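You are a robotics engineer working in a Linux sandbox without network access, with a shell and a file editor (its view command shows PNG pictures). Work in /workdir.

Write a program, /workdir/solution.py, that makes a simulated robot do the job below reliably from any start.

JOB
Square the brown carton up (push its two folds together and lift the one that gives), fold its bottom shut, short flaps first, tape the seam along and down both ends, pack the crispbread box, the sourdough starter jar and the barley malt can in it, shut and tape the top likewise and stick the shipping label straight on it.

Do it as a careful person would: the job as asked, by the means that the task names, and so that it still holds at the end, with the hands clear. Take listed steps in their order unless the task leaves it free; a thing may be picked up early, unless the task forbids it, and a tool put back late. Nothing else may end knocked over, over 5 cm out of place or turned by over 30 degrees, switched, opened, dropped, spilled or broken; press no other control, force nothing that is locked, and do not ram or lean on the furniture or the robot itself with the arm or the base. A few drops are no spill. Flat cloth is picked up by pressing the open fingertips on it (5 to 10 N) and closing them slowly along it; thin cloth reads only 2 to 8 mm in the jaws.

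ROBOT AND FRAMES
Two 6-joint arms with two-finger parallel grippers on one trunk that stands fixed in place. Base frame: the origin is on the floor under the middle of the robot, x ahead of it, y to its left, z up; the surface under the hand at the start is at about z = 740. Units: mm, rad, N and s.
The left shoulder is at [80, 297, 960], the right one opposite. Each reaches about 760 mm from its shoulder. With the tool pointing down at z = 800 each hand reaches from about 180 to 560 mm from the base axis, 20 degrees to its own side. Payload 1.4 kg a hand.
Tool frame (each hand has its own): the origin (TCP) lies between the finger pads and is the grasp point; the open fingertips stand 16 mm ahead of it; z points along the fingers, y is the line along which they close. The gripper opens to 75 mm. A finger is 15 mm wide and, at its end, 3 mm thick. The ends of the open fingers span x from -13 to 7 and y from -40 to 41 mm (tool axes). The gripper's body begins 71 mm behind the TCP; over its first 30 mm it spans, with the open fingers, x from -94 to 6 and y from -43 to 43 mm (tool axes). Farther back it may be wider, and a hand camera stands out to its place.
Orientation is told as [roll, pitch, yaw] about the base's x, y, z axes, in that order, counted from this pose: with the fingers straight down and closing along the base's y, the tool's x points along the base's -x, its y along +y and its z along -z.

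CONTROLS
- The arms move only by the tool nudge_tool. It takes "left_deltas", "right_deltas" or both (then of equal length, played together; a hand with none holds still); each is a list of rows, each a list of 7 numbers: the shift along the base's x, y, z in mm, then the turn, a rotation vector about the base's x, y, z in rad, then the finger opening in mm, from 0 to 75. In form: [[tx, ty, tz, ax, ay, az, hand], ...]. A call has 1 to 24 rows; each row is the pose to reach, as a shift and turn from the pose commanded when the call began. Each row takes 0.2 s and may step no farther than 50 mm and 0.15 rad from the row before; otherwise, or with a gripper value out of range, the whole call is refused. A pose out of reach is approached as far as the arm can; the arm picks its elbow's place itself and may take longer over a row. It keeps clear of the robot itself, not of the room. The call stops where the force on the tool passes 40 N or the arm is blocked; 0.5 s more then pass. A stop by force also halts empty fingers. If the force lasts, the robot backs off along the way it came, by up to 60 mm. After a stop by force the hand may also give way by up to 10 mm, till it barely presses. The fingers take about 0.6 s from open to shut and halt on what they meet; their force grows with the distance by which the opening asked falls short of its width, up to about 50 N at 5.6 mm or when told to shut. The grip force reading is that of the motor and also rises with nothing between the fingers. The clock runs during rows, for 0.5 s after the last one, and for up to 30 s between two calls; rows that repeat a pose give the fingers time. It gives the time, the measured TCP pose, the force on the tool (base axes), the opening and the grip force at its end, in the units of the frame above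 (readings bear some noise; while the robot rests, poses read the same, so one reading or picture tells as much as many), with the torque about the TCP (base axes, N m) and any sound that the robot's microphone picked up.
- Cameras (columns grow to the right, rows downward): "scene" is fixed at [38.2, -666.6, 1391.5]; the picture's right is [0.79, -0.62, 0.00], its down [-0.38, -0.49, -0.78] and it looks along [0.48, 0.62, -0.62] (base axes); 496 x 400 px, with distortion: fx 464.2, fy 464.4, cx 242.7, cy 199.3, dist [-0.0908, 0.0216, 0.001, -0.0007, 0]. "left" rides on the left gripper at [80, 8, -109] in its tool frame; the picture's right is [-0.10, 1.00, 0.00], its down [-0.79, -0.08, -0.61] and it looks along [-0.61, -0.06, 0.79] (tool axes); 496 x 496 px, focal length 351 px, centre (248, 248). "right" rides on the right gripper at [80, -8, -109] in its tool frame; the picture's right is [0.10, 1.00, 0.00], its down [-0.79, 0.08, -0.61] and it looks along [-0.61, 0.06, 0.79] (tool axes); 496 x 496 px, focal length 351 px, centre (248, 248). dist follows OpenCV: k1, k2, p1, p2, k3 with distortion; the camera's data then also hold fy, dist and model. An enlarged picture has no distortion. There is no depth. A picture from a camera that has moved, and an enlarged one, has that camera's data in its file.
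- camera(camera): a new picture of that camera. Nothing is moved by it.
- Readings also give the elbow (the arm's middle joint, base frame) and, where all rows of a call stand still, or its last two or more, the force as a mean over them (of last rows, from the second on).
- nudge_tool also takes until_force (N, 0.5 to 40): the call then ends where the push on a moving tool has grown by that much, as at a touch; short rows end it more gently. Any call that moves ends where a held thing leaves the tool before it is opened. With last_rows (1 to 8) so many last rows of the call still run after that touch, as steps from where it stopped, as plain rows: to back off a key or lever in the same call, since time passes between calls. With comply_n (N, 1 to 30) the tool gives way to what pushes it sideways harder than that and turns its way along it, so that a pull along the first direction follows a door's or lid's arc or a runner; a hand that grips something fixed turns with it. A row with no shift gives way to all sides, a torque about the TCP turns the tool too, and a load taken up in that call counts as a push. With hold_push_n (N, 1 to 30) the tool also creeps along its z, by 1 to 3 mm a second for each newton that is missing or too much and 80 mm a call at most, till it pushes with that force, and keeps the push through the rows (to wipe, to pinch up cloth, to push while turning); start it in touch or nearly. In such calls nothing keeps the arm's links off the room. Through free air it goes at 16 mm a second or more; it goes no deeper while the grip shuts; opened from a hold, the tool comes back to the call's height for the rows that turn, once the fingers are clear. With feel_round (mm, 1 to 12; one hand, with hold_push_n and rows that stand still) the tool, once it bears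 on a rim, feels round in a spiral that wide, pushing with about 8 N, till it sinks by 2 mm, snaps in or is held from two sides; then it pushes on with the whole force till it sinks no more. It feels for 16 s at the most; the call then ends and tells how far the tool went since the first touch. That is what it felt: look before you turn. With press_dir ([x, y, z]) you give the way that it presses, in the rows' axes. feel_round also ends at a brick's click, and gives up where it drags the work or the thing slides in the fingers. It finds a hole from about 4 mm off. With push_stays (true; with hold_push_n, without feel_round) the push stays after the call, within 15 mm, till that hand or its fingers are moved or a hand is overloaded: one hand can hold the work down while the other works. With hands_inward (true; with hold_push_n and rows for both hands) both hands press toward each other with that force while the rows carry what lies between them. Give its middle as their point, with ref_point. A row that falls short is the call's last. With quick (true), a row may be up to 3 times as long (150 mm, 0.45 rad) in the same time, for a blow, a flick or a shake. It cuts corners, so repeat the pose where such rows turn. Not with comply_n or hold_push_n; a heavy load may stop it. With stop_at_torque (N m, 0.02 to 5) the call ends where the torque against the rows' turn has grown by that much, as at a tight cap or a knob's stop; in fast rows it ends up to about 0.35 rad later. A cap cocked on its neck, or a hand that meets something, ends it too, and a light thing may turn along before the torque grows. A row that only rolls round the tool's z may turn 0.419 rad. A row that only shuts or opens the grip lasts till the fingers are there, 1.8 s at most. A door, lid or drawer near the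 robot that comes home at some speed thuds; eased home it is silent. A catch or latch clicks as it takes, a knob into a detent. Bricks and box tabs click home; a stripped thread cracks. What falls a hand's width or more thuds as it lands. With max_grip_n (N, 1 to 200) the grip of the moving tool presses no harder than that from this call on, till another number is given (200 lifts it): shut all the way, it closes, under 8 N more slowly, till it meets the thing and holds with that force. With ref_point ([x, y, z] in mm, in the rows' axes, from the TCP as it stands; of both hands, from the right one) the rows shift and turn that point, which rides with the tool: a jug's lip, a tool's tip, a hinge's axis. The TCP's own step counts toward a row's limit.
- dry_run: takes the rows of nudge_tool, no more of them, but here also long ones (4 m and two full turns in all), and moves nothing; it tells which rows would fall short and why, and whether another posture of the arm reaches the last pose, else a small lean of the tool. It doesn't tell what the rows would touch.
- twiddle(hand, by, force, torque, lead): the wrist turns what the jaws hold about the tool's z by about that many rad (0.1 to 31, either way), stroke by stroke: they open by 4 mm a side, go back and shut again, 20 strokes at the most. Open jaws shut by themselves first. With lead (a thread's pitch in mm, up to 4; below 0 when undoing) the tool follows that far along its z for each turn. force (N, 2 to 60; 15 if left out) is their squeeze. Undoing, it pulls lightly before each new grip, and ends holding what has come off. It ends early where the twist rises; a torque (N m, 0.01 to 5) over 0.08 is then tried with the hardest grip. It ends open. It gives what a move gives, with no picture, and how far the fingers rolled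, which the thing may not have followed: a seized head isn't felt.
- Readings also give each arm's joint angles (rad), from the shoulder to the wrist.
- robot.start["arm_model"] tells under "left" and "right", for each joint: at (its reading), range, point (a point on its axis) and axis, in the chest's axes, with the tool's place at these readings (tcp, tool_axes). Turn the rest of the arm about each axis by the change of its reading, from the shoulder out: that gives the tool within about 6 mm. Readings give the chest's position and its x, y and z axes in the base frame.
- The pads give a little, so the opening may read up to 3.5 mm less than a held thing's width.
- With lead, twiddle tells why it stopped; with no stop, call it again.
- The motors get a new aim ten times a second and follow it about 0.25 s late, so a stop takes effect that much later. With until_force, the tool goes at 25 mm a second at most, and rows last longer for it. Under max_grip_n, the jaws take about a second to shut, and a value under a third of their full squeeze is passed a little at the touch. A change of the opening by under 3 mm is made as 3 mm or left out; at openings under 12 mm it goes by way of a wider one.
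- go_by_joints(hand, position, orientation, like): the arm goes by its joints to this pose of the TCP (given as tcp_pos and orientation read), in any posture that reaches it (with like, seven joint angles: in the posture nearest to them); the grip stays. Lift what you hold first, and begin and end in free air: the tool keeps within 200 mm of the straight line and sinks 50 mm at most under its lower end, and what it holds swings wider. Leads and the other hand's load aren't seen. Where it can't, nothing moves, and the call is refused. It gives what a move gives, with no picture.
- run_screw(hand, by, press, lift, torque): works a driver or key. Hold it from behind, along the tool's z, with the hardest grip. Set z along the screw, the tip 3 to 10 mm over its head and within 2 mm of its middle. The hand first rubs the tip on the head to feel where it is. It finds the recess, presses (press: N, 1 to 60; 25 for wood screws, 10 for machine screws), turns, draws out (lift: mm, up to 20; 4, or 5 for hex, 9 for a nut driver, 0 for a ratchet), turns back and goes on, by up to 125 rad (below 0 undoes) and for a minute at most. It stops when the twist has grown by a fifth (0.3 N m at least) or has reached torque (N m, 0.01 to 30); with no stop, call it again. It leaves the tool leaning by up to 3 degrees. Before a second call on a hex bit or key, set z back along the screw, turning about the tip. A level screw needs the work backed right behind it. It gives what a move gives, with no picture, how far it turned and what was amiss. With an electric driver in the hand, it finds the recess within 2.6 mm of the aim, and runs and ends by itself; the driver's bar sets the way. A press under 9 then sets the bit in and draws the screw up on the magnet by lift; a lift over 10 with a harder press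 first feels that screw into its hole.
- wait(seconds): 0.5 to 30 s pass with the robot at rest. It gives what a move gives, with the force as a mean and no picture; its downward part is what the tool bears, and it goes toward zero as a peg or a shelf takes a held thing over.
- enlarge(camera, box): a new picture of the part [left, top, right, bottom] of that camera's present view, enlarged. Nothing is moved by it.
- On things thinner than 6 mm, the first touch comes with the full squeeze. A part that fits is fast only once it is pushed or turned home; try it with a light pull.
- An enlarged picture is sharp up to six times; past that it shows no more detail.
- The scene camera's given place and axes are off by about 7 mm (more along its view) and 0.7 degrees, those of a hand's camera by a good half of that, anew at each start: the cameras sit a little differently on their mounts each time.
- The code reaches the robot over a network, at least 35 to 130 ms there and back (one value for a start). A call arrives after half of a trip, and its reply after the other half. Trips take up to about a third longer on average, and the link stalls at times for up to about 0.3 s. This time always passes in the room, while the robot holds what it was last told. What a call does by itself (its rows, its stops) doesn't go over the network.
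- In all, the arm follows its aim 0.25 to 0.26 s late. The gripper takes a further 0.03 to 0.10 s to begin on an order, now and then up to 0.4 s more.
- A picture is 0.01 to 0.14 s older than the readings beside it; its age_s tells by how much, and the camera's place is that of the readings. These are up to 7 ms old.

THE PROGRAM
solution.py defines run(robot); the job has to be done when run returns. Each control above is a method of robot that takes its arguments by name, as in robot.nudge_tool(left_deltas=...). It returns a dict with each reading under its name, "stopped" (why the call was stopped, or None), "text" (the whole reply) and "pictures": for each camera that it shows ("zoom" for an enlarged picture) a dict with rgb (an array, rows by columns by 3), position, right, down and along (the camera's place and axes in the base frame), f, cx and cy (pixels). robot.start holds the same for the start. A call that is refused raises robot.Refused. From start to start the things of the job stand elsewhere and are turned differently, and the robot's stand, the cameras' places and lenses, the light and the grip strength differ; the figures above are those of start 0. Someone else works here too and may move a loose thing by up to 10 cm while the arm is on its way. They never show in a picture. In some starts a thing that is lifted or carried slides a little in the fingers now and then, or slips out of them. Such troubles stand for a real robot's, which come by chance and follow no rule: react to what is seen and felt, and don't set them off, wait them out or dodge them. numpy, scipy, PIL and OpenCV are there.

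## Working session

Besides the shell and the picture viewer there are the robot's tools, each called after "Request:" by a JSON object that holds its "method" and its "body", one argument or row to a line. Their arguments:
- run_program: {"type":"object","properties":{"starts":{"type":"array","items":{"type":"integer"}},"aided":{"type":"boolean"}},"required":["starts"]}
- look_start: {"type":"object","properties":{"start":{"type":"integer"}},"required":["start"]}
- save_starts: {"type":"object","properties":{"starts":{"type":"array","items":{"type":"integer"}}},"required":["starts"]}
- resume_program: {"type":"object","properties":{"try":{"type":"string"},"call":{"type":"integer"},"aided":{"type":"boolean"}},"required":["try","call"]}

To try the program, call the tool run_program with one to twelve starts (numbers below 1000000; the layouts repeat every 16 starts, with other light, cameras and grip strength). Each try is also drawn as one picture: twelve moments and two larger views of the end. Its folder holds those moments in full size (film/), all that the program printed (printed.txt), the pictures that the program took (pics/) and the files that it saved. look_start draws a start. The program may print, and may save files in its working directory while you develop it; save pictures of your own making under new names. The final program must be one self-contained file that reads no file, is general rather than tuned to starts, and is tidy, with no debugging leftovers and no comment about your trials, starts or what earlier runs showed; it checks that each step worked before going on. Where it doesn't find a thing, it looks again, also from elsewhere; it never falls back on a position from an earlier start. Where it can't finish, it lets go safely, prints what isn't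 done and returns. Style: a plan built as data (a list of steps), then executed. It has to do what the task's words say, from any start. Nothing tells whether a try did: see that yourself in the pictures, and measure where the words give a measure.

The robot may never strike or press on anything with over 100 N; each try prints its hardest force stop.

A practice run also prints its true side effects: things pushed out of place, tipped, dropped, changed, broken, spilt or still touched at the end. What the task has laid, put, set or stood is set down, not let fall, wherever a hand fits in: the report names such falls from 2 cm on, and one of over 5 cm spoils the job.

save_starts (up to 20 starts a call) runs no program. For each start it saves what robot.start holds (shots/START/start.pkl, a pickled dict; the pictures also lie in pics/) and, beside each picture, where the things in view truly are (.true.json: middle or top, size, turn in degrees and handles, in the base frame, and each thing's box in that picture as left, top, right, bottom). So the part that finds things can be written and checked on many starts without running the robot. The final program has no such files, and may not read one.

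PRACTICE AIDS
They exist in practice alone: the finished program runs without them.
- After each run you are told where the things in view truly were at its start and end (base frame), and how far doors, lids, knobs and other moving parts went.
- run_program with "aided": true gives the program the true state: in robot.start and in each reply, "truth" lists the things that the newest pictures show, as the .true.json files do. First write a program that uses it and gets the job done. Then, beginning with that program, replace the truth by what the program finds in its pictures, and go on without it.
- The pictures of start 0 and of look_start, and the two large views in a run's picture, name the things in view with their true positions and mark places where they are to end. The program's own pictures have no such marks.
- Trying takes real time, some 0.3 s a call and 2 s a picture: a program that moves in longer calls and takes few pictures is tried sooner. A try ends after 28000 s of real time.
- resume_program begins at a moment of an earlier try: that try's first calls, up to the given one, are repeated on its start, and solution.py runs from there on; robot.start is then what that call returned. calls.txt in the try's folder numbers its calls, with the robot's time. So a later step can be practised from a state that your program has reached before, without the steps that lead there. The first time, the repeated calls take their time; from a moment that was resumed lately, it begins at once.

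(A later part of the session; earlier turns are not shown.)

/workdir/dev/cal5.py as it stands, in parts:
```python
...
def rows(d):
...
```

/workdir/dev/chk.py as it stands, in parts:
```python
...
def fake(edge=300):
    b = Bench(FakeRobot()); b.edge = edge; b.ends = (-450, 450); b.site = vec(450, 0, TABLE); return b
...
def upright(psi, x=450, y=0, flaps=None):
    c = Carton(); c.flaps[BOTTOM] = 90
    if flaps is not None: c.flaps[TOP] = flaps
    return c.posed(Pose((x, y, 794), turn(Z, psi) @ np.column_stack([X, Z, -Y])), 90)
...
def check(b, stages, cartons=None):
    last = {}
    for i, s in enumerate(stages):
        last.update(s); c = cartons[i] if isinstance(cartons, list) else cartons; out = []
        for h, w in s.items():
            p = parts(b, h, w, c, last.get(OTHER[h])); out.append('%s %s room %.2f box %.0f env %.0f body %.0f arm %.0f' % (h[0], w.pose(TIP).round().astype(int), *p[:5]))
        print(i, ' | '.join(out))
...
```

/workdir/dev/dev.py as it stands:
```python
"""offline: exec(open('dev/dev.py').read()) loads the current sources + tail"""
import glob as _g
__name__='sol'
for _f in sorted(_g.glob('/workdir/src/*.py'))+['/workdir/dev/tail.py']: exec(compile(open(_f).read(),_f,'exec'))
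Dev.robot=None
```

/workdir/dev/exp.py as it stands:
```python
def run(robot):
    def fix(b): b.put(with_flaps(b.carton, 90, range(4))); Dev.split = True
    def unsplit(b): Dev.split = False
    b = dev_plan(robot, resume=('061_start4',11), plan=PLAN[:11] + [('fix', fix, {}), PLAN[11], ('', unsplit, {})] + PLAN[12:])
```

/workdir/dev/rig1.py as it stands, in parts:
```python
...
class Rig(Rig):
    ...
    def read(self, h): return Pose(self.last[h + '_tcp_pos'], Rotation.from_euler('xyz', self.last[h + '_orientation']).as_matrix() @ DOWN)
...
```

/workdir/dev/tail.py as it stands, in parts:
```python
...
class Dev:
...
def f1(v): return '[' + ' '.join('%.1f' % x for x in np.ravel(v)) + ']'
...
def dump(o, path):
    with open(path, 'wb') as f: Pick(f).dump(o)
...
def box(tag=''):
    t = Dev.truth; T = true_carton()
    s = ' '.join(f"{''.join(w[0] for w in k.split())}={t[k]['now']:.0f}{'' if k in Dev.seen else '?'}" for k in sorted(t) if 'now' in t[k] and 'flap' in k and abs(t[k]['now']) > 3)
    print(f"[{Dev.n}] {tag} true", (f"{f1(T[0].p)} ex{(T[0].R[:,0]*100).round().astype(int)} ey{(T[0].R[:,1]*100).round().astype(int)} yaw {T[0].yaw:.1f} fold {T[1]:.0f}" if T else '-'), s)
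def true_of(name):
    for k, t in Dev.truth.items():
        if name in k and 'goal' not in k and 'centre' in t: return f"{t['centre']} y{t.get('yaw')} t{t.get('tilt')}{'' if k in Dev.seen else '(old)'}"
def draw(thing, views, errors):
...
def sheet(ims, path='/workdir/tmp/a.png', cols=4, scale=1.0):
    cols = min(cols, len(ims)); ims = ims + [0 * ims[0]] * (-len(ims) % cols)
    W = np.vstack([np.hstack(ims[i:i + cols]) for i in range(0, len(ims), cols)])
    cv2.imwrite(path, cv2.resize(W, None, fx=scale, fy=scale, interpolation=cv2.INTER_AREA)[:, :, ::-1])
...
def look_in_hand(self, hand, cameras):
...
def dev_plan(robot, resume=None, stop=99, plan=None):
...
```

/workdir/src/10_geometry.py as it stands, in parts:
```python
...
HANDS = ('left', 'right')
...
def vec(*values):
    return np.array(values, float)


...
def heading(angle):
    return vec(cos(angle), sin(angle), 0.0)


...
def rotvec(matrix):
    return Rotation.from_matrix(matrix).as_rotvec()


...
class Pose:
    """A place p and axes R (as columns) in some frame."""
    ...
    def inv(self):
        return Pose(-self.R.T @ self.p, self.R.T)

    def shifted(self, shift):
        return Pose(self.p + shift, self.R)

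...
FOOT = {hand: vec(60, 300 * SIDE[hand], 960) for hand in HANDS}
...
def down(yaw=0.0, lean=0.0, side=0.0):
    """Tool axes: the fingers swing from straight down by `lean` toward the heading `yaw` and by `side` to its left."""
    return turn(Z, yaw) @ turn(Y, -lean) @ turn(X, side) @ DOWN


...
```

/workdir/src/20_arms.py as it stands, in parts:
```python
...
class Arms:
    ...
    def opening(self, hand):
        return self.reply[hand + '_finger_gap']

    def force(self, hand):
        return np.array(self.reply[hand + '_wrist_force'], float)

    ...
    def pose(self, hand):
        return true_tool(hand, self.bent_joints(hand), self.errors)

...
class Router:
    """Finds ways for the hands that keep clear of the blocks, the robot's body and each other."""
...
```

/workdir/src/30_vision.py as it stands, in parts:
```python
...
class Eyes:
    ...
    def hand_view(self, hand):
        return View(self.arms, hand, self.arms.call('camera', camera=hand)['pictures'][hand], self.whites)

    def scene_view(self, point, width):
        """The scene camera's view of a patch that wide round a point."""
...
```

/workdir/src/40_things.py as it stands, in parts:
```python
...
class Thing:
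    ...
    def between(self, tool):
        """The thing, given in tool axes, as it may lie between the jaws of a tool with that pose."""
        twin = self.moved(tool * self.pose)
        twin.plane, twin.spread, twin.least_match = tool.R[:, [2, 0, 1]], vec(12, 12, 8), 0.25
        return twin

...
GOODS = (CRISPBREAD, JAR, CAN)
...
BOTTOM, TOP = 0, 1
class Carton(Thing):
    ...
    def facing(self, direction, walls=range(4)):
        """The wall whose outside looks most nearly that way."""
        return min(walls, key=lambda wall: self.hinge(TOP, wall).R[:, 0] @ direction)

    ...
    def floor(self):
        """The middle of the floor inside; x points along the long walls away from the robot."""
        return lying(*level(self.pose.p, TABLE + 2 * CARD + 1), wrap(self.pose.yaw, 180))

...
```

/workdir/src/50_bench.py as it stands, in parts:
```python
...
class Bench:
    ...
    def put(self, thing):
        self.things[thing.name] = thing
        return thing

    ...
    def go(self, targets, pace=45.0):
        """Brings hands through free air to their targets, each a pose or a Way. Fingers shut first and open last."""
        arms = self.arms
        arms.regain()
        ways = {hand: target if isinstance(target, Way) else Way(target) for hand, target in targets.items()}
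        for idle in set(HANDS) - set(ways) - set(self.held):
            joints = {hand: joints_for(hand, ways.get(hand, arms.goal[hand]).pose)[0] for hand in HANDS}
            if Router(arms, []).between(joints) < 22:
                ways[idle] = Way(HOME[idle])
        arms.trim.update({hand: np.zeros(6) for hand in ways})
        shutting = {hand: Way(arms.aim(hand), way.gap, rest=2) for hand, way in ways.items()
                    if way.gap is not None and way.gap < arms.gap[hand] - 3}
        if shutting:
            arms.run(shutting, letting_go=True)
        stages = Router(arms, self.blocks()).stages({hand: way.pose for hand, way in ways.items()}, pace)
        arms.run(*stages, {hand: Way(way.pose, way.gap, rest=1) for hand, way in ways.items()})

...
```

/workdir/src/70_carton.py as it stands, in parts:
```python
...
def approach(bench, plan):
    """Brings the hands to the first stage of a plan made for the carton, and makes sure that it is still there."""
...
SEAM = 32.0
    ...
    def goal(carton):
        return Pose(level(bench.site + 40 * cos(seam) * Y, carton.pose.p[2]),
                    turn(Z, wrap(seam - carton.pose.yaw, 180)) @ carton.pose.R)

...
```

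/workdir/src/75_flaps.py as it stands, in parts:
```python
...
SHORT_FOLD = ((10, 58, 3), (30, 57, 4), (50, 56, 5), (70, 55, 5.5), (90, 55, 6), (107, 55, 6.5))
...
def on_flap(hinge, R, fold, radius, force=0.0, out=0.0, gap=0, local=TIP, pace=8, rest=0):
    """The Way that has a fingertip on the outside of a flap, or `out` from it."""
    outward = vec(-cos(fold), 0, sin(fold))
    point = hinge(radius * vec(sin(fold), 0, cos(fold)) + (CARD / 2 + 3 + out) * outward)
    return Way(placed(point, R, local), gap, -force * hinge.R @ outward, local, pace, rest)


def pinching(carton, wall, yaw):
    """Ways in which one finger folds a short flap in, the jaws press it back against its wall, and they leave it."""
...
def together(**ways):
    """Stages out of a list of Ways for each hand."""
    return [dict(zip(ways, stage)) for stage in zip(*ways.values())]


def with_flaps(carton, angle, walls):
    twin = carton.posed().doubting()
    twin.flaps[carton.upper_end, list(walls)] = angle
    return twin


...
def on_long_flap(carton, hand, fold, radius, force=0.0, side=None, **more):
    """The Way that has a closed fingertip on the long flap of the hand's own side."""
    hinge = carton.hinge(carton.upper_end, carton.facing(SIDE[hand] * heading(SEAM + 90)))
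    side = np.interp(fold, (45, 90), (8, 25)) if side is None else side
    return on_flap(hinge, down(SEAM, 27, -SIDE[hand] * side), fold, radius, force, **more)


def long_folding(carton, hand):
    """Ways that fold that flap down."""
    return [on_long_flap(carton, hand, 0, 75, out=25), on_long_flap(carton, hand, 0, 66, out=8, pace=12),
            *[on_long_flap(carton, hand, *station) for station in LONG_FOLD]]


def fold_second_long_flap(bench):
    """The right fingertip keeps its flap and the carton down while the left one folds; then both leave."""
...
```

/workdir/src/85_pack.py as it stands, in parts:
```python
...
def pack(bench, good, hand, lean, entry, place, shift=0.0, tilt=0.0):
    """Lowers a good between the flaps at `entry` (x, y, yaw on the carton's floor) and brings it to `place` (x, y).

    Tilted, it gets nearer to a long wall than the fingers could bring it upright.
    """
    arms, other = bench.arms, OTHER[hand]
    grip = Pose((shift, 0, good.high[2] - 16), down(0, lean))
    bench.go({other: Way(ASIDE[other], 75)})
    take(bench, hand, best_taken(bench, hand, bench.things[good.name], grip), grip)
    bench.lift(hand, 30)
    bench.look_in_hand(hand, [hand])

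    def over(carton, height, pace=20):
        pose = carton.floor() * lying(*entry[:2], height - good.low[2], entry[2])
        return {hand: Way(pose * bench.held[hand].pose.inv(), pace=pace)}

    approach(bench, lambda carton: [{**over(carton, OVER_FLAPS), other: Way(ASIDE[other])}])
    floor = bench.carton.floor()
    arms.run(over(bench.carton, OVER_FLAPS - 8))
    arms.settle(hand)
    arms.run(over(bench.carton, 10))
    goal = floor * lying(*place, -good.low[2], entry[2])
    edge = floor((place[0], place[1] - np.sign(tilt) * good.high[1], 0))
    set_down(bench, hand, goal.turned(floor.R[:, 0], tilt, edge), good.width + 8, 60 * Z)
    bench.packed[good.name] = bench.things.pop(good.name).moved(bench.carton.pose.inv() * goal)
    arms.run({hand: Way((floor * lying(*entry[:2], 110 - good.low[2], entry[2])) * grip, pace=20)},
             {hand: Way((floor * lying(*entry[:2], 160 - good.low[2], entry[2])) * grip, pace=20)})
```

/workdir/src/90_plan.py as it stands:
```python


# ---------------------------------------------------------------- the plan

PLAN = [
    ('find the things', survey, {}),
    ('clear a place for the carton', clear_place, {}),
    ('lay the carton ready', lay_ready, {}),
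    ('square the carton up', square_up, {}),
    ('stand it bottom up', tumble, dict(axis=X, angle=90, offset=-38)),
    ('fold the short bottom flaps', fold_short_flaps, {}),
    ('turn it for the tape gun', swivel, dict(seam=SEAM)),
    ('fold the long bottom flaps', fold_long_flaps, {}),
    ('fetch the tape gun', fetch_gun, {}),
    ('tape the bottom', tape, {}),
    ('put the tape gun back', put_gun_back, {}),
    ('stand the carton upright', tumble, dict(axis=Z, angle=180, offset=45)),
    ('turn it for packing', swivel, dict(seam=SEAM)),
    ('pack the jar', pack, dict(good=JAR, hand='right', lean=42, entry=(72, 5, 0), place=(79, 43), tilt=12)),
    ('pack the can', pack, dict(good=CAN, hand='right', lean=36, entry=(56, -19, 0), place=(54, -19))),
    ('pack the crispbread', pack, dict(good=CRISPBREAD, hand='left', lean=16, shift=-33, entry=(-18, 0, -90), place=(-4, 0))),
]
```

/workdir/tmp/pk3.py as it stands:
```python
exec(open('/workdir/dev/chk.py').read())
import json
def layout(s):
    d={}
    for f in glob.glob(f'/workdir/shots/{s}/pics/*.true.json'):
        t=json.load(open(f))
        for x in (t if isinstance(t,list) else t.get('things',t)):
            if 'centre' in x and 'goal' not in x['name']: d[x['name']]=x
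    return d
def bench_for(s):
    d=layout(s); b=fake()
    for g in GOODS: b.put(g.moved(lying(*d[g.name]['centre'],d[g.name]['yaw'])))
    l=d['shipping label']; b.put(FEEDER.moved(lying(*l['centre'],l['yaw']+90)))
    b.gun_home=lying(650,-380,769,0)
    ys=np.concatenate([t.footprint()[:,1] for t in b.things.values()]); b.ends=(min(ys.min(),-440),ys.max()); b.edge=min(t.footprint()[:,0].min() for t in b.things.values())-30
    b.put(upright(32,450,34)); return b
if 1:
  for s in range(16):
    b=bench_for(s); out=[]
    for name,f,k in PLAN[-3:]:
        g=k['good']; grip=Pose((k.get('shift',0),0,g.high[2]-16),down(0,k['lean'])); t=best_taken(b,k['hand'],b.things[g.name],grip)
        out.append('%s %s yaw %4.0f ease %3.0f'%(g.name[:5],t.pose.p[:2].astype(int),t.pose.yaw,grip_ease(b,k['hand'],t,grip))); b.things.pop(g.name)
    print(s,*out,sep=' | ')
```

```bash
cd /workdir; python3 - <<'E'
p='/workdir/src/75_flaps.py'; s=open(p).read()
s=s.replace('''    side = np.interp(fold, (45, 90), (8, 25)) if side is None else side
    return on_flap(hinge, ''','''    side = np.interp(fold, (45, 90), (8, 25)) if side is None else side
    return on_flap(hinge.shifted(-45 * heading(SEAM)), ''')
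s+='''

def fold_top_flaps(bench):
    """The goods leave room to crease only the near short flap; the left hand keeps the far one down for the long flap."""
    arms = bench.arms

    def near(carton):
        return pinching(carton, carton.facing(-heading(SEAM)), SEAM + 90)

    def far(carton, fold, radius=55, force=0.0, **more):
        hinge = carton.hinge(TOP, carton.facing(heading(SEAM)))
        return on_flap(hinge.shifted(12 * heading(SEAM + 90)), down(SEAM - 90, 20), fold, radius, force, **more)

    def folding(carton):
        return together(right=near(carton)[0], left=[far(carton, 0, 100, out=20), far(carton, 0, 60, out=12, pace=15),
                                                     *[far(carton, *station) for station in SHORT_FOLD]])

    arms.run(*approach(bench, folding)[1:])
    carton = bench.carton
    arms.run({'left': far(carton, 108, 55, 14)}, *together(right=near(carton)[1]), letting_go=True, max_grip_n=20)
    print('pinched', arms.opening('right'))
    arms.run(*together(right=near(carton)[2]), letting_go=True)
    carton = bench.put(with_flaps(carton, 100, (1, 3)))
    ways = long_folding(carton, 'right')
    bench.go({'right': ways[0]})
    arms.run(*together(right=ways[1:6]))
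    arms.run({'left': far(carton, 90)}, {'left': far(carton, 90, out=90, pace=20)})
    carton = bench.put(with_flaps(carton, 90, [carton.facing(heading(SEAM - 90))]))
    bench.go({'left': long_folding(carton, 'left')[0]})
    arms.run(*together(right=ways[6:]))
    fold_second_long_flap(bench)
'''
open(p,'w').write(s)
p='/workdir/src/50_bench.py'; s=open(p).read()
s=s.replace("if Router(arms, []).between(joints) < 22:","if not arms.goal[idle].force.any() and Router(arms, []).between(joints) < 22:")
open(p,'w').write(s)
p='/workdir/src/90_plan.py'; s=open(p).read()
s=s.replace("""place=(-4, 0))),
""","""place=(-4, 0))),
    ('fold the top flaps', fold_top_flaps, {}),
""")
open(p,'w').write(s)
E
dev/build >/dev/null; cat > tmp/t.py <<'E'
exec(open('/workdir/dev/chk.py').read())
b=fake(); c=upright(32,450,34)
def far(carton, fold, radius=55, force=0.0, **more):
    hinge = carton.hinge(TOP, carton.facing(heading(SEAM)))
    return on_flap(hinge.shifted(12 * heading(SEAM + 90)), down(SEAM - 90, 20), fold, radius, force, **more)
for yaw in (122,-58):
    n=pinching(c, c.facing(-heading(SEAM)), yaw)
    L=[far(c, 0, 100, out=20), far(c, 0, 60, out=12, pace=15), *[far(c, *st) for st in SHORT_FOLD]]
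    c2=with_flaps(c,178,(1,3)); print(yaw)
    check(b,together(right=n[0],left=L)+together(right=n[1]+n[2]),c2)
ways=long_folding(c,'right'); print('long')
check(b,[{'left':far(c,108)}]+together(right=ways[:6])+[{'left':far(c,90)},{'left':far(c,90,out=90)},{'left':long_folding(c,'left')[0]}]+together(right=ways[6:])+together(left=long_folding(c,'left')),with_flaps(c2,178,[c.facing(heading(SEAM-90))]))
E
python3 tmp/t.py
```

```text
122
0 r [320 -77 939] room 0.30 box 69 env 208 body 127 arm 161 | l [559 117 939] room -0.25 box 63 env 191 body 89 arm 161
1 r [327 -73 899] room 0.44 box 47 env 168 body 122 arm 130 | l [553 112 899] room 0.22 box 50 env 168 body 124 arm 130
2 r [345 -61 897] room 0.41 box 41 env 166 body 134 arm 104 | l [534 101 897] room 0.39 box 46 env 166 body 133 arm 104
3 r [362 -51 891] room 0.40 box 39 env 160 body 133 arm 74 | l [518  90 891] room 0.48 box 44 env 160 body 138 arm 74
4 r [375 -43 879] room 0.41 box 37 env 148 body 134 arm 47 | l [505  82 879] room 0.56 box 37 env 148 body 143 arm 47
5 r [383 -37 863] room 0.45 box 30 env 132 body 136 arm 30 | l [496  77 863] room 0.65 box 29 env 131 body 148 arm 30
6 r [388 -34 844] room 0.50 box 26 env 113 body 139 arm 22 | l [492  74 844] room 0.72 box 25 env 113 body 152 arm 22
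7 r [387 -35 828] room 0.56 box 16 env 97 body 143 arm 24 | l [493  75 828] room 0.77 box 17 env 97 body 154 arm 24
8 r [382 -38 813] room 0.62 box 4 env 82 body 146 arm 28
9 r [379 -40 800] room 0.64 box -6 env 69 body 149 arm 24
10 r [374 -43 792] room 0.64 box -7 env 61 body 144 arm 25
11 r [371 -45 787] room 0.64 box -8 env 56 body 140 arm 28
12 r [371 -45 787] room 0.64 box -16 env 56 body 141 arm 27
13 r [371 -45 787] room 0.64 box -8 env 56 body 140 arm 28
14 r [374 -43 792] room 0.64 box -7 env 61 body 144 arm 25
15 r [379 -40 800] room 0.64 box -6 env 69 body 149 arm 24
16 r [382 -38 813] room 0.62 box 4 env 82 body 146 arm 28
17 r [388 -35 835] room 0.53 box 22 env 104 body 141 arm 21
18 r [388 -34 934] room 0.18 box 58 env 203 body 118 arm 50
-58
0 r [293 -34 939] room 0.11 box 69 env 208 body 108 arm 89 | l [559 117 939] room -0.25 box 63 env 191 body 89 arm 89
1 r [300 -30 899] room 0.22 box 47 env 168 body 107 arm 107 | l [553 112 899] room 0.22 box 50 env 168 body 124 arm 107
2 r [319 -18 897] room 0.24 box 41 env 166 body 123 arm 85 | l [534 101 897] room 0.39 box 46 env 166 body 133 arm 85
3 r [335  -8 891] room 0.25 box 39 env 160 body 128 arm 63 | l [518  90 891] room 0.48 box 44 env 160 body 138 arm 63
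4 r [348   0 879] room 0.26 box 37 env 148 body 128 arm 38 | l [505  82 879] room 0.56 box 37 env 148 body 143 arm 38
5 r [357   5 863] room 0.26 box 30 env 132 body 130 arm 19 | l [496  77 863] room 0.65 box 29 env 131 body 148 arm 19
6 r [361   8 844] room 0.27 box 26 env 113 body 129 arm 11 | l [492  74 844] room 0.72 box 25 env 113 body 152 arm 11
7 r [360   7 828] room 0.27 box 16 env 97 body 122 arm 12 | l [493  75 828] room 0.77 box 17 env 97 body 154 arm 12
8 r [355   4 813] room 0.26 box 4 env 82 body 114 arm 22
9 r [353   3 800] room 0.26 box -6 env 69 body 109 arm 25
10 r [348   0 792] room 0.26 box -7 env 61 body 104 arm 31
11 r [344  -3 787] room 0.26 box -8 env 56 body 100 arm 33
12 r [345  -2 787] room 0.26 box -16 env 56 body 101 arm 32
13 r [344  -3 787] room 0.26 box -8 env 56 body 100 arm 33
14 r [348   0 792] room 0.26 box -7 env 61 body 104 arm 31
15 r [353   3 800] room 0.26 box -6 env 69 body 109 arm 25
16 r [355   4 813] room 0.26 box 4 env 82 body 114 arm 22
17 r [361   8 835] room 0.27 box 22 env 104 body 125 arm 9
18 r [361   8 934] room -0.04 box 58 env 203 body 103 arm -18
long
0 l [493  75 827] room 0.78 box 17 env 96 body 155 arm 99
1 r [468 -80 918] room 0.78 box 105 env 187 body 155 arm 89
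2 r [459 -66 909] room 0.83 box 93 env 178 body 157 arm 74
3 r [453 -56 909] room 0.83 box 91 env 178 body 157 arm 67
4 r [446 -45 907] room 0.85 box 89 env 176 body 158 arm 58
5 r [438 -32 900] room 0.88 box 84 env 169 body 160 arm 49
6 r [432 -22 889] room 0.93 box 76 env 157 body 161 arm 39
7 l [492  74 844] room 0.72 box 25 env 113 body 152 arm 29
8 l [492  74 934] room 0.38 box 66 env 203 body 128 arm 32
9 l [355 100 918] room 0.72 box 36 env 187 body 93 arm 67
10 r [428 -16 875] room 0.98 box 63 env 144 body 160 arm 78
11 r [427 -13 861] room 1.03 box 49 env 130 body 163 arm 91
12 r [426 -12 847] room 1.07 box 35 env 115 body 167 arm 107
13 l [355 100 918] room 0.72 box 36 env 187 body 93 arm 107
14 l [364  86 909] room 0.74 box 20 env 178 body 91 arm 88
15 l [370  76 909] room 0.73 box 17 env 178 body 95 arm 77
16 l [378  65 907] room 0.72 box 14 env 176 body 99 arm 63
17 l [386  52 900] room 0.72 box 13 env 169 body 100 arm 48
18 l [392  42 889] room 0.74 box 17 env 157 body 99 arm 35
19 l [396  36 875] room 0.89 box 14 env 144 body 89 arm 44
20 l [397  34 861] room 0.94 box 3 env 130 body 80 arm 47
21 l [398  33 847] room 0.95 box -3 env 115 body 72 arm 47
```

```bash
cd /workdir; python3 - <<'E'
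p='/workdir/src/75_flaps.py'; s=open(p).read()
s=s[:s.index("def fold_top_flaps")]
s+='''def on_far_flap(carton, fold, radius=55, force=0.0, lean=None, **more):
    """The Way that has the closed left fingertips on the far short flap, left of where the right long flap lands."""
    hinge = carton.hinge(TOP, carton.facing(heading(SEAM))).shifted(25 * heading(SEAM + 90))
    return on_flap(hinge, down(SEAM - 90, lean or np.interp(fold, (30, 90), (22, 10))), fold, radius, force, **more)


def fold_top_flaps(bench):
    """The goods leave room to crease only the near short flap; the left hand keeps the far one down for the long flap."""
    arms = bench.arms

    def near(carton):
        return pinching(carton, carton.facing(-heading(SEAM)), SEAM + 90)

    def folding(carton):
        far = [on_far_flap(carton, 0, 100, lean=32, out=20), on_far_flap(carton, 0, 60, out=12, pace=15)]
        return together(right=near(carton)[0], left=far + [on_far_flap(carton, *station) for station in SHORT_FOLD])

    arms.run(*approach(bench, folding)[1:])
    carton = bench.carton
    arms.run({'left': on_far_flap(carton, 108, force=14)}, *together(right=near(carton)[1]), letting_go=True, max_grip_n=20)
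    print('pinched', arms.opening('right'))
    arms.run(*together(right=near(carton)[2]), letting_go=True)
    carton = bench.put(with_flaps(carton, 100, (1, 3)))
    ways = long_folding(carton, 'right')
    bench.go({'right': ways[0]})
    arms.run(*together(right=ways[1:-2]))
    arms.run({'left': on_far_flap(carton, 90)}, {'left': on_far_flap(carton, 90, out=70, pace=20)})
    arms.run(*together(right=ways[-2:]))
    carton = bench.put(with_flaps(carton, 90, [carton.facing(heading(SEAM - 90))]))
    bench.go({'left': long_folding(carton, 'left')[0]})
    fold_second_long_flap(bench)
'''
open(p,'w').write(s)
E
cat > dev/exp.py <<'E'
def run(robot):
    def tell(b):
        for g in GOODS:
            t = Dev.truth.get(g.name); print(g.name, f1(b.carton.floor().inv()(vec(*t['centre']))), true_of(g.name))
        box()
        sheet(sum([draw(b.carton, [b.eyes.hand_view(h)], b.arms.errors) for h in HANDS], []) + draw(b.carton, [b.eyes.scene_view(b.carton.pose.p, 400)], b.arms.errors), f'see{Dev.n:03d}.jpg', scale=0.8)
    def split(b): Dev.split = True
    T = ('tell', tell, {})
    b = dev_plan(robot, resume=('062_start4',15), plan=PLAN[:13] + [T, T] + [PLAN[13], T, PLAN[14], T, PLAN[15], T, ('', split, {}), PLAN[16], T])
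E
dev/build
```

```text
2087 lines
```

Request:
{"method": "resume_program", "body": {
  "try": "062_start4",
  "call": 257,
  "aided": true
}}

```text
start 4: the program ran to its end; ended at 512 s after 40 calls; force stops 0; side effects: none; picture: runs/063_start4/film.png
truly, at the start (base frame, mm): crispbread box middle [374.0, 374.0, 773.0], turned -178.0 degrees; brown carton inside top [400.0, 75.0, 818.0], turned -90.0 degrees; sourdough starter jar middle [333.0, -216.0, 776.0], turned -179.0 degrees; barley malt can middle [304.0, -420.0, 775.0], turned 76.0 degrees; shipping label middle [520.0, 345.0, 815.0], turned -90.0 degrees; brown carton back bottom flap middle [356.0, -75.0, 751.0], turned to 0.0 degrees (shut 90.0, open 0.0); brown carton front bottom flap middle [356.0, 75.0, 742.0], turned to 0.0 degrees (shut 90.0, open 0.0); brown carton back wall middle [445.0, -75.0, 751.0], turned to 178.0 degrees (shut 90.0, open 0.0); brown carton left bottom flap middle [360.0, 110.0, 748.0], turned to 0.0 degrees (shut 90.0, open 0.0); brown carton left wall middle [445.0, 110.0, 748.0], turned to 2.0 degrees (shut 90.0, open 0.0); brown carton back top flap middle [534.0, -75.0, 751.0], turned to 0.0 degrees (shut 90.0, open 0.0); brown carton left top flap middle [530.0, 110.0, 748.0], turned to 0.0 degrees (shut 90.0, open 0.0); brown carton front top flap middle [534.0, 75.0, 742.0], turned to 0.0 degrees (shut 90.0, open 0.0); label feeder middle [546.0, 345.0, 777.0], turned -90.0 degrees; bakery door lever middle [139.0, 586.0, 1021.0], turned to -0.0 degrees (shut 0.0, open 40.0)
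truly, at the end (base frame, mm): brown carton middle [408.0, 103.0, 792.0], turned 32.0 degrees; crispbread box middle [374.0, 374.0, 773.0], turned -178.0 degrees; sourdough starter jar middle [493.0, 107.0, 783.0], turned -89.0 degrees; barley malt can middle [304.0, -420.0, 775.0], turned 76.0 degrees; shipping label middle [520.0, 345.0, 815.0], turned -90.0 degrees; brown carton front top flap middle [408.0, 103.0, 881.0], turned to -0.6 degrees (shut 90.0, open 0.0); bakery door lever middle [139.0, 586.0, 1021.0], turned to -0.0 degrees (shut 0.0, open 40.0); brown carton left top flap middle [358.0, -19.0, 877.0], turned to 1.0 degrees (shut 90.0, open 0.0); red tape gun middle [585.0, -338.0, 769.0], turned 8.0 degrees; brown carton right top flap middle [547.0, 99.0, 877.0], turned to -0.0 degrees (shut 90.0, open 0.0); label feeder middle [546.0, 345.0, 777.0], turned -90.0 degrees; brown carton front bottom flap middle [429.0, 71.0, 742.0], turned to 90.2 degrees (shut 90.0, open 0.0); brown carton left wall middle [357.0, -20.0, 792.0], turned to 87.4 degrees (shut 90.0, open 0.0); brown carton right wall middle [547.0, 99.0, 792.0], turned to 87.4 degrees (shut 90.0, open 0.0); brown carton back top flap middle [495.0, -24.0, 881.0], turned to -0.7 degrees (shut 90.0, open 0.0); brown carton right bottom flap middle [515.0, 77.0, 746.0], turned to 89.9 degrees (shut 90.0, open 0.0)
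truly, parts that move: brown carton back bottom flap turns from 90 (shut) to 0 (open) degrees: 0 at the start, 0 to 90.3 on the way, 90.1 at the end; brown carton front bottom flap turns from 90 (shut) to 0 (open) degrees: 0 at the start, 0 to 90.3 on the way, 90.2 at the end; brown carton back wall turns from 90 (shut) to 0 (open) degrees: 178 at the start, 92.6 to 178 on the way, 92.6 at the end; brown carton left bottom flap turns from 90 (shut) to 0 (open) degrees: 0 at the start, 0 to 89.9 on the way, 89.9 at the end; brown carton left wall turns from 90 (shut) to 0 (open) degrees: 2 at the start, 2 to 87.4 on the way, 87.4 at the end; brown carton back top flap turns from 90 (shut) to 0 (open) degrees: 0 at the start, -1.3 to 0 on the way, -0.7 at the end; brown carton left top flap turns from 90 (shut) to 0 (open) degrees: 0 at the start, 0 to 1.1 on the way, 1 at the end; brown carton front top flap turns from 90 (shut) to 0 (open) degrees: 0 at the start, -0.6 to 1.4 on the way, -0.6 at the end
```

```bash
cd /workdir; W=220 dev/l | cut -c1-220 | tail -60; ls runs/063_start4
```

```text
#### 063_start4
== step 15 after call 257 clock 457.0 real 0 pack the jar
[262] see sourdough starter jar [303.3 -314.3 776.0] yaw -60.0 | err [-0.7 -2.3 0.0] yaw -179.0 tilt 0 m=0.65 moved 1
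[263]  r tip=[307.3 -325.9 785.5] e=[-2.4 -0.3 -0.7] eR=[-0.2 0.0 0.1] F=[-0.4 2.4 3.2] gap=75.0
[264]  r tip=[310.5 -325.1 785.4] e=[0.8 0.4 -0.7] eR=[-0.1 0.2 0.2] F=[-3.6 -1.1 -0.1] gap=75.0
[265]  r tip=[310.3 -325.6 785.1] e=[0.7 -0.1 -1.0] eR=[0.1 0.4 -0.1] F=[-2.2 -1.4 0.3] gap=53.1
[266]  r tip=[310.3 -324.9 815.6] e=[0.6 0.5 -0.4] eR=[0.5 0.4 0.1] F=[-0.2 0.9 -4.9] gap=53.1
[267] in right sourdough starter jar [303.9 -313.8 803.9] yaw -59.8 | err [-0.1 -1.8 -3.1] yaw -179.0 tilt 0 my tilt 5.0 grip at [-1.9 0.1 21.7] change [1.4 0.0 2.4] [-0.0 4.6 -0.0] m=1.00 doubt [8.3 7.1 1.5] gap 53.1
[271] see carton [450.2 33.3 792.5] yaw 32.1 fold 88 flaps [[90, 90, 90, 90], [0, 0, 0, 0]] | err [0.7 -1.9 0.5] 0.1deg fold 87 bb=90 fb=90 lb=90 rb=90 m=0.87 moved 1
[272]  r tip=[513.7 81.9 975.8] e=[-4.7 -0.3 -2.9] eR=[-0.1 0.4 0.7] F=[6.6 6.0 -0.3] gap=53.1
[273]  r tip=[516.3 81.0 976.5] e=[-2.1 -1.0 -2.3] eR=[0.0 0.3 -0.2] F=[-8.5 -6.6 -5.3] gap=53.1
[274]  r tip=[519.8 82.7 979.8] e=[1.2 0.7 1.0] eR=[-0.0 -0.3 -0.1] F=[-5.3 -4.7 -3.3] gap=53.1
[275]  r tip=[517.8 80.4 801.9] e=[-0.6 -1.5 -4.6] eR=[-1.1 0.7 -0.1] F=[0.5 0.1 1.2] gap=53.1
[276]  r tip=[512.5 107.5 806.1] e=[2.5 -1.2 -3.1] eR=[-1.1 0.0 -0.1] F=[-6.9 -4.5 0.5] gap=53.1
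[277]  r tip=[512.5 112.1 809.9] e=[2.6 3.1 0.4] eR=[0.8 0.3 -0.0] F=[5.4 5.3 -3.6] gap=53.1
[278]  r tip=[512.2 109.1 810.4] e=[2.2 0.1 0.9] eR=[0.4 -0.1 -0.2] F=[7.5 6.1 -2.2] gap=53.1
[279]  r tip=[506.2 103.2 795.3] e=[-3.7 -5.5 -5.7] eR=[-1.0 0.9 -0.2] F=[-0.9 0.8 3.5] gap=53.1
[280]  r tip=[509.2 105.4 797.7] e=[-0.8 -3.5 -3.6] eR=[-0.3 0.1 -0.1] F=[-0.8 0.5 2.1] gap=62.1
[281]  r tip=[512.5 108.0 864.0] e=[2.4 -1.0 2.4] eR=[0.7 -0.9 -0.2] F=[-1.2 0.3 -3.1] gap=62.1
[282]  r tip=[524.8 85.1 958.8] e=[5.1 2.2 4.3] eR=[1.6 -1.0 -0.2] F=[-5.8 -6.6 -3.1] gap=62.1
== step 16 after call 282 clock 497.0 real 44 tell
crispbread box [116.3 329.1 25.0] [374.0, 374.0, 773.0] y-178.0 t0
sourdough starter jar [75.4 39.7 35.0] [493.0, 107.0, 783.0] y-89.0 t0
barley malt can [-364.6 -306.5 27.0] [304.0, -420.0, 775.0] y76.0 t0
[282]  true [451.5 39.3 792.0] ex[85 53  0] ey[  0   0 100] yaw 31.9 fold 87 bbf=90 fbf=90 lbf=90 rbf=90
== step 17 after call 285 clock 497.0 real 46 pack the can
[286]  l tip=[272.4 276.8 983.8] e=[-2.2 2.1 -1.5] eR=[0.2 0.0 0.5] F=[1.0 0.7 1.7] gap=75.0
[290] see barley malt can [306.3 -422.5 775.0] yaw -0.0 | err [2.3 -2.5 0.0] yaw 76.0 tilt 0 m=0.94 moved 3
  [291] >> right hand out of reach, approached as far as the arm can: row 1 (row 1: the arm would meet the robot's body; short by 4.0 mm and 0.017 rad)
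  [292] >> right hand out of reach, approached as far as the arm can: row 1 (row 1: the arm would meet the robot's body; short by 11.0 mm and 0.017 rad)
  [293] >> right hand out of reach, approached as far as the arm can: row 1 (row 1: the arm would meet the robot's body; short by 20.0 mm and 0.017 rad)
  [294] >> right hand out of reach, approached as far as the arm can: row 1 (row 1: the arm would meet the robot's body; short by 28.0 mm and 0.017 rad)
  [295] >> right hand out of reach, approached as far as the arm can: row 1 (row 1: the arm would meet the robot's body; short by 35.0 mm and 0.017 rad)
  [296] >> right hand out of reach, approached as far as the arm can: row 1 (row 1: the arm would meet the robot's body; short by 43.0 mm and 0.017 rad)
  [297] >> right hand out of reach, approached as far as the arm can: row 1 (row 1: the arm would meet the robot's body; short by 43.0 mm and 0.017 rad)
[297]  r tip=[294.0 -423.9 818.8] e=[-24.3 -1.4 35.7] eR=[-0.2 -1.0 0.4] F=[-1.7 0.1 1.8] gap=75.0
Traceback (most recent call last):
  File "solution.py", line 2073, in dev_plan
    try: plan[k][1](bench, **plan[k][2])
         ~~~~~~~~~~^^^^^^^^^^^^^^^^^^^^^
  File "solution.py", line 1894, in pack
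    take(bench, hand, best_taken(bench, hand, bench.things[good.name], grip), grip)
    ~~~~^^^^^^^^^^^^^^^^^^^^^^^^^^^^^^^^^^^^^^^^^^^^^^^^^^^^^^^^^^^^^^^^^^^^^^^^^^^
  File "solution.py", line 1335, in take
    arms.run({hand: Way(backed_off(pose, HOVER - 12), pace=12)}, {hand: Way(pose, pace=10, rest=1)})
    ~~~~~~~~^^^^^^^^^^^^^^^^^^^^^^^^^^^^^^^^^^^^^^^^^^^^^^^^^^^^^^^^^^^^^^^^^^^^^^^^^^^^^^^^^^^^^^^^
  File "solution.py", line 2053, in run_stages
    try: _run(self, *stages, **k)
         ~~~~^^^^^^^^^^^^^^^^^^^^
  File "solution.py", line 462, in run
    raise Trouble('the arms cannot go that way')
<run_path>.Trouble: the arms cannot go that way

calls.txt
film
film.png
log.txt
pics
printed.txt
see262.jpg
see267.jpg
see271.jpg
see285.jpg
see290.jpg
solution.py
step15.pkl
step16.pkl
step17.pkl
```

```bash
cd /workdir; cat > dev/exp.py <<'E'
def run(robot):
    b = dev_plan(robot, resume=('063_start4',17), plan=PLAN[:1]*17)
    a = b.arms; out = []
    b.go({'right': Pose((400, -300, 950), down(0, 40))})
    for lean, yaw in ((40, 0), (0, 0), (70, 0)):
      for y in (-100, -200, -300, -360, -400, -440, -480):
        for z in (760, 800, 850, 900, 950):
            if lean != 40 and (z not in (800, 900) or y not in (-200, -300, -420, -440)): continue
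            s = a.sent['right']; rows = []
            for x in (400, 150):
                P = Pose((x, y, z), down(yaw, lean)); rows.append([*map(float, P.p - s.p), *map(float, rotvec(P.R @ s.R.T)), 75.0])
            t = robot.dry_run(right_deltas=rows)['text']
            out.append((lean, yaw, y, z, t)); print(lean, yaw, y, z, t[:260].replace('\n', ' '))
    pickle.dump(out, open('dry.pkl', 'wb'))
E
dev/build; rm -f tmp/a.png; dev/see 063 262 267 285
```

```text
2092 lines
```

Request:
{"method": "resume_program", "body": {
  "try": "063_start4",
  "call": 285,
  "aided": true
}}

```text
start 4: the program ran to its end; ended at 507 s after 48 calls; force stops 0; side effects: none; picture: runs/064_start4/film.png
truly, at the start (base frame, mm): crispbread box middle [374.0, 374.0, 773.0], turned -178.0 degrees; brown carton inside top [400.0, 75.0, 818.0], turned -90.0 degrees; sourdough starter jar middle [333.0, -216.0, 776.0], turned -179.0 degrees; barley malt can middle [304.0, -420.0, 775.0], turned 76.0 degrees; shipping label middle [520.0, 345.0, 815.0], turned -90.0 degrees; brown carton back bottom flap middle [356.0, -75.0, 751.0], turned to 0.0 degrees (shut 90.0, open 0.0); brown carton front bottom flap middle [356.0, 75.0, 742.0], turned to 0.0 degrees (shut 90.0, open 0.0); brown carton back wall middle [445.0, -75.0, 751.0], turned to 178.0 degrees (shut 90.0, open 0.0); brown carton left bottom flap middle [360.0, 110.0, 748.0], turned to 0.0 degrees (shut 90.0, open 0.0); brown carton left wall middle [445.0, 110.0, 748.0], turned to 2.0 degrees (shut 90.0, open 0.0); brown carton back top flap middle [534.0, -75.0, 751.0], turned to 0.0 degrees (shut 90.0, open 0.0); brown carton left top flap middle [530.0, 110.0, 748.0], turned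 to 0.0 degrees (shut 90.0, open 0.0); brown carton front top flap middle [534.0, 75.0, 742.0], turned to 0.0 degrees (shut 90.0, open 0.0); label feeder middle [546.0, 345.0, 777.0], turned -90.0 degrees; bakery door lever middle [139.0, 586.0, 1021.0], turned to -0.0 degrees (shut 0.0, open 40.0)
truly, at the end (base frame, mm): brown carton middle [408.0, 103.0, 792.0], turned 32.0 degrees; crispbread box middle [374.0, 374.0, 773.0], turned -178.0 degrees; sourdough starter jar middle [493.0, 107.0, 783.0], turned -89.0 degrees; barley malt can middle [304.0, -420.0, 775.0], turned 76.0 degrees; shipping label middle [520.0, 345.0, 815.0], turned -90.0 degrees; brown carton front top flap middle [408.0, 103.0, 881.0], turned to -0.6 degrees (shut 90.0, open 0.0); red tape gun middle [585.0, -338.0, 769.0], turned 8.0 degrees; brown carton left top flap middle [358.0, -19.0, 877.0], turned to 1.0 degrees (shut 90.0, open 0.0); brown carton back top flap middle [495.0, -24.0, 881.0], turned to -0.7 degrees (shut 90.0, open 0.0); brown carton left wall middle [357.0, -20.0, 792.0], turned to 87.4 degrees (shut 90.0, open 0.0); brown carton back wall middle [495.0, -24.0, 792.0], turned to 92.6 degrees (shut 90.0, open 0.0); bakery door lever middle [139.0, 586.0, 1021.0], turned to -0.0 degrees (shut 0.0, open 40.0); brown carton right top flap middle [547.0, 99.0, 877.0], turned to -0.0 degrees (shut 90.0, open 0.0); brown carton left bottom flap middle [388.0, 2.0, 746.0], turned to 89.9 degrees (shut 90.0, open 0.0); label feeder middle [546.0, 345.0, 777.0], turned -90.0 degrees; brown carton front bottom flap middle [429.0, 71.0, 742.0], turned to 90.2 degrees (shut 90.0, open 0.0)
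truly, parts that move: brown carton back bottom flap turns from 90 (shut) to 0 (open) degrees: 0 at the start, 0 to 90.2 on the way, 90.1 at the end; brown carton front bottom flap turns from 90 (shut) to 0 (open) degrees: 0 at the start, 0 to 90.2 on the way, 90.2 at the end; brown carton back wall turns from 90 (shut) to 0 (open) degrees: 178 at the start, 92.6 to 178 on the way, 92.6 at the end; brown carton left bottom flap turns from 90 (shut) to 0 (open) degrees: 0 at the start, 0 to 89.9 on the way, 89.9 at the end; brown carton left wall turns from 90 (shut) to 0 (open) degrees: 2 at the start, 2 to 87.4 on the way, 87.4 at the end; brown carton back top flap turns from 90 (shut) to 0 (open) degrees: 0 at the start, -0.7 to 0 on the way, -0.7 at the end; brown carton left top flap turns from 90 (shut) to 0 (open) degrees: 0 at the start, 0 to 1 on the way, 1 at the end; brown carton front top flap turns from 90 (shut) to 0 (open) degrees: 0 at the start, -0.6 to 0 on the way, -0.6 at the end
```

View /workdir/tmp/a.png

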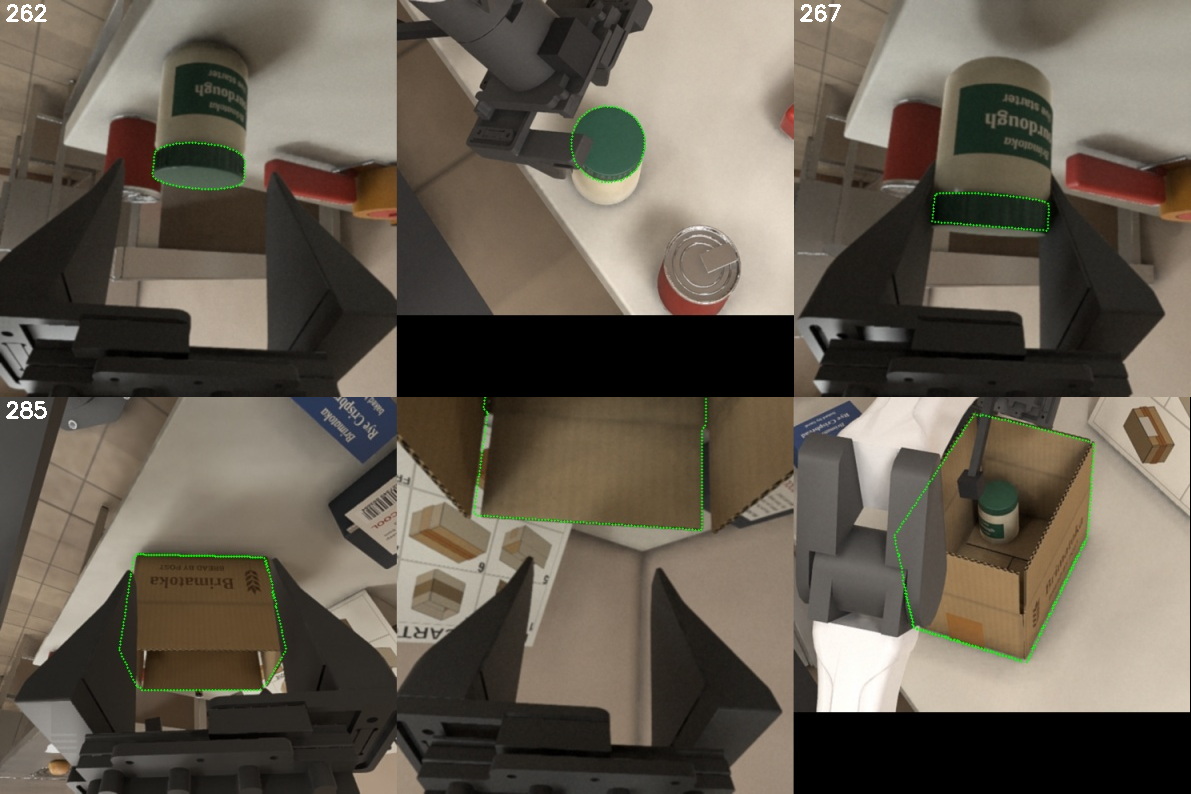

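```bash
cd /workdir; cut -c1-230 runs/064_start4/log.txt | tail -50
```

```text
== step 17 after call 285 clock 497.0 real 0 END
40 0 -100 760 right hand would fall short: row 2 (row 2: the arm would meet the robot's body; short by 170.0 mm and 0.0 rad; no clear posture reaches the last pose from here)
40 0 -100 800 right hand would fall short: row 2 (row 2: the arm would meet the robot's body; short by 172.0 mm and 0.0 rad; no clear posture reaches the last pose from here)
40 0 -100 850 right hand would fall short: row 2 (row 2: the arm would meet the robot's body; short by 30.0 mm and 0.0 rad; no clear posture reaches the last pose from here)
40 0 -100 900 every row is in reach
40 0 -100 950 every row is in reach
40 0 -200 760 right hand would fall short: row 2 (row 2: the arm would meet the robot's body; short by 171.0 mm and 0.0 rad; no clear posture reaches the last pose from here)
40 0 -200 800 right hand would fall short: row 2 (row 2: the arm would meet the robot's body; short by 172.0 mm and 0.0 rad; no clear posture reaches the last pose from here)
40 0 -200 850 right hand would fall short: row 2 (row 2: the arm would meet the robot's body; short by 104.0 mm and 0.0 rad; no clear posture reaches the last pose from here)
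40 0 -200 900 every row is in reach
40 0 -200 950 every row is in reach
40 0 -300 760 right hand would fall short: row 2 (row 2: the arm would meet the robot's body; short by 170.0 mm and 0.0 rad; no clear posture reaches the last pose from here)
40 0 -300 800 right hand would fall short: row 2 (row 2: the arm would meet the robot's body; short by 172.0 mm and 0.0 rad; no clear posture reaches the last pose from here)
40 0 -300 850 right hand would fall short: row 2 (row 2: the arm would meet the robot's body; short by 111.0 mm and 0.0 rad; no clear posture reaches the last pose from here)
40 0 -300 900 right hand would fall short: row 2 (row 2: the arm would meet the robot's body; short by 133.0 mm and 0.0 rad; no clear posture reaches the last pose from here)
40 0 -300 950 right hand would fall short: row 2 (row 2: the arm would meet the robot's body; short by 132.0 mm and 0.0 rad; no clear posture reaches the last pose from here; it does with the tool turned by [-0.279, 0.367, -0.244]
40 0 -360 760 right hand would fall short: row 2 (row 2: the arm would meet the robot's body; short by 170.0 mm and 0.0 rad; no clear posture reaches the last pose from here)
40 0 -360 800 right hand would fall short: row 2 (row 2: the arm would meet the robot's body; short by 172.0 mm and 0.0 rad; no clear posture reaches the last pose from here)
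40 0 -360 850 right hand would fall short: row 2 (row 2: the arm would meet the robot's body; short by 106.0 mm and 0.0 rad; no clear posture reaches the last pose from here)
40 0 -360 900 right hand would fall short: row 2 (row 2: the arm would meet the robot's body; short by 37.0 mm and 0.0 rad; no clear posture reaches the last pose from here; it does with the tool turned by [0.0, 0.524, 0.0] rad ab
40 0 -360 950 every row is in reach
40 0 -400 760 right hand would fall short: row 2 (row 2: the arm would meet the robot's body; short by 171.0 mm and 0.0 rad; no clear posture reaches the last pose from here)
40 0 -400 800 right hand would fall short: row 2 (row 2: the arm would meet the robot's body; short by 171.0 mm and 0.0 rad; no clear posture reaches the last pose from here)
40 0 -400 850 right hand would fall short: row 2 (row 2: the arm would meet the robot's body; short by 77.0 mm and 0.0 rad; no clear posture reaches the last pose from here)
40 0 -400 900 every row is in reach
40 0 -400 950 every row is in reach
40 0 -440 760 right hand would fall short: row 2 (row 2: the arm would meet the robot's body; short by 74.0 mm and 0.0 rad; no clear posture reaches the last pose from here)
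40 0 -440 800 right hand would fall short: row 2 (row 2: the arm would meet the robot's body; short by 72.0 mm and 0.0 rad; no clear posture reaches the last pose from here)
40 0 -440 850 right hand would fall short: row 2 (row 2: the arm would meet the robot's body; short by 30.0 mm and 0.0 rad; no clear posture reaches the last pose from here)
40 0 -440 900 every row is in reach
40 0 -440 950 every row is in reach
40 0 -480 760 right hand would fall short: row 2 (row 2: the arm would meet the robot's body; short by 59.0 mm and 0.0 rad; no clear posture reaches the last pose from here; it does with the tool turned by [0.14, 0.192, 0.122] rad
40 0 -480 800 right hand would fall short: row 2 (row 2: the arm would meet the robot's body; short by 60.0 mm and 0.0 rad; no clear posture reaches the last pose from here; it does with the tool turned by [0.14, 0.192, 0.122] rad
40 0 -480 850 every row is in reach
40 0 -480 900 every row is in reach
40 0 -480 950 every row is in reach
0 0 -200 800 right hand would fall short: row 2 (row 2: the arm would meet the robot's body; short by 21.0 mm and 0.0 rad; no clear posture reaches the last pose from here)
0 0 -200 900 every row is in reach
0 0 -300 800 right hand would fall short: row 2 (row 2: the arm would meet the robot's body; short by 66.0 mm and 0.0 rad; no clear posture reaches the last pose from here)
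0 0 -300 900 right hand would fall short: row 2 (row 2: the arm would meet the robot's body; short by 64.0 mm and 0.0 rad; no clear posture reaches the last pose from here; it does with the tool turned by [0.0, 0.524, 0.0] rad abo
0 0 -440 800 right hand would fall short: row 2 (row 2: the arm would meet the robot's body; short by 21.0 mm and 0.0 rad; no clear posture reaches the last pose from here)
0 0 -440 900 every row is in reach
70 0 -200 800 right hand would fall short: row 2 (row 2: joint 4 at its end (1 is at the shoulder); short by 226.0 mm and 0.017 rad; no clear posture reaches the last pose from here)
70 0 -200 900 right hand would fall short: row 2 (row 2: the arm would meet the robot's body; short by 169.0 mm and 0.0 rad; no clear posture reaches the last pose from here; it does with the tool turned by [-0.122, 0.367, -0.349]
70 0 -300 800 right hand would fall short: row 1, 2 (row 1: joint 4 at its end (1 is at the shoulder); short by 7.0 mm and 0.017 rad; no clear posture reaches the last pose from here)
70 0 -300 900 right hand would fall short: row 2 (row 2: joint 3 at its end (1 is at the shoulder); short by 194.0 mm and 0.0 rad; no clear posture reaches the last pose from here)
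70 0 -440 800 right hand would fall short: row 2 (row 2: the arm would meet the robot's body; short by 126.0 mm and 0.0 rad; no clear posture reaches the last pose from here)
70 0 -440 900 right hand would fall short: row 2 (row 2: joint 6 at its end (1 is at the shoulder); short by 26.0 mm and 0.0 rad; no clear posture reaches the last pose from here; it does with the tool turned by [-0.07, 0.192, -0.
```

```bash
cd /workdir; python3 - <<'E'
p='/workdir/src/20_arms.py'; s=open(p).read()
old=s[s.index("BODY = "):s.index("HOME = ")]
s=s.replace(old,'''BODY = [(Pose((45, 0, 780)), vec(115, 425, 88)), (Pose((30, 0, 880)), vec(70, 400, 25))] \\
    + [(Pose(FOOT[hand]), vec(62, 62, 60)) for hand in HANDS]
''')
open(p,'w').write(s)
p='/workdir/src/85_pack.py'; s=open(p).read()
s=s.replace("    bench.look_in_hand(hand, [hand])\n","")
open(p,'w').write(s)
p='/workdir/src/90_plan.py'; s=open(p).read()
s=s.replace("entry=(72, 5, 0), place=(79, 43)","entry=(66, 5, 0), place=(80, 45)")
open(p,'w').write(s)
E
cat >> dev/tail.py <<'E'
def tell(b):
    for g in GOODS:
        t = Dev.truth.get(g.name); print('   ', g.name, f1(b.carton.floor().inv()(vec(*t['centre']))), true_of(g.name))
    box()
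    sheet(sum([draw(b.carton, [b.eyes.hand_view(h)], b.arms.errors) for h in HANDS], []) + draw(b.carton, [b.eyes.scene_view(b.carton.pose.p, 400)], b.arms.errors), f'see{Dev.n:03d}.jpg', scale=0.8)
TELL = ('tell', tell, {}); SPLIT = ('split', lambda b: setattr(Dev, 'split', True), {}); UNSPLIT = ('unsplit', lambda b: setattr(Dev, 'split', False), {})
def go_on(robot, run, k, steps): return dev_plan(robot, resume=(run, k), plan=[TELL] * k + list(steps))
E
cat > dev/exp.py <<'E'
def run(robot):
    go_on(robot, '063_start4', 17, [PLAN[14], TELL, PLAN[15], TELL, SPLIT, PLAN[16], TELL])
E
dev/build; python3 tmp/pk3.py | cut -c1-170
```

```text
2086 linesTraceback (most recent call last):
  File "/workdir/tmp/pk3.py", line 21, in <module>
    g=k['good']; grip=Pose((k.get('shift',0),0,g.high[2]-16),down(0,k['lean'])); t=best_taken(b,k['hand'],b.things[g.name],grip)
      ~^^^^^^^^
KeyError: 'good'
```

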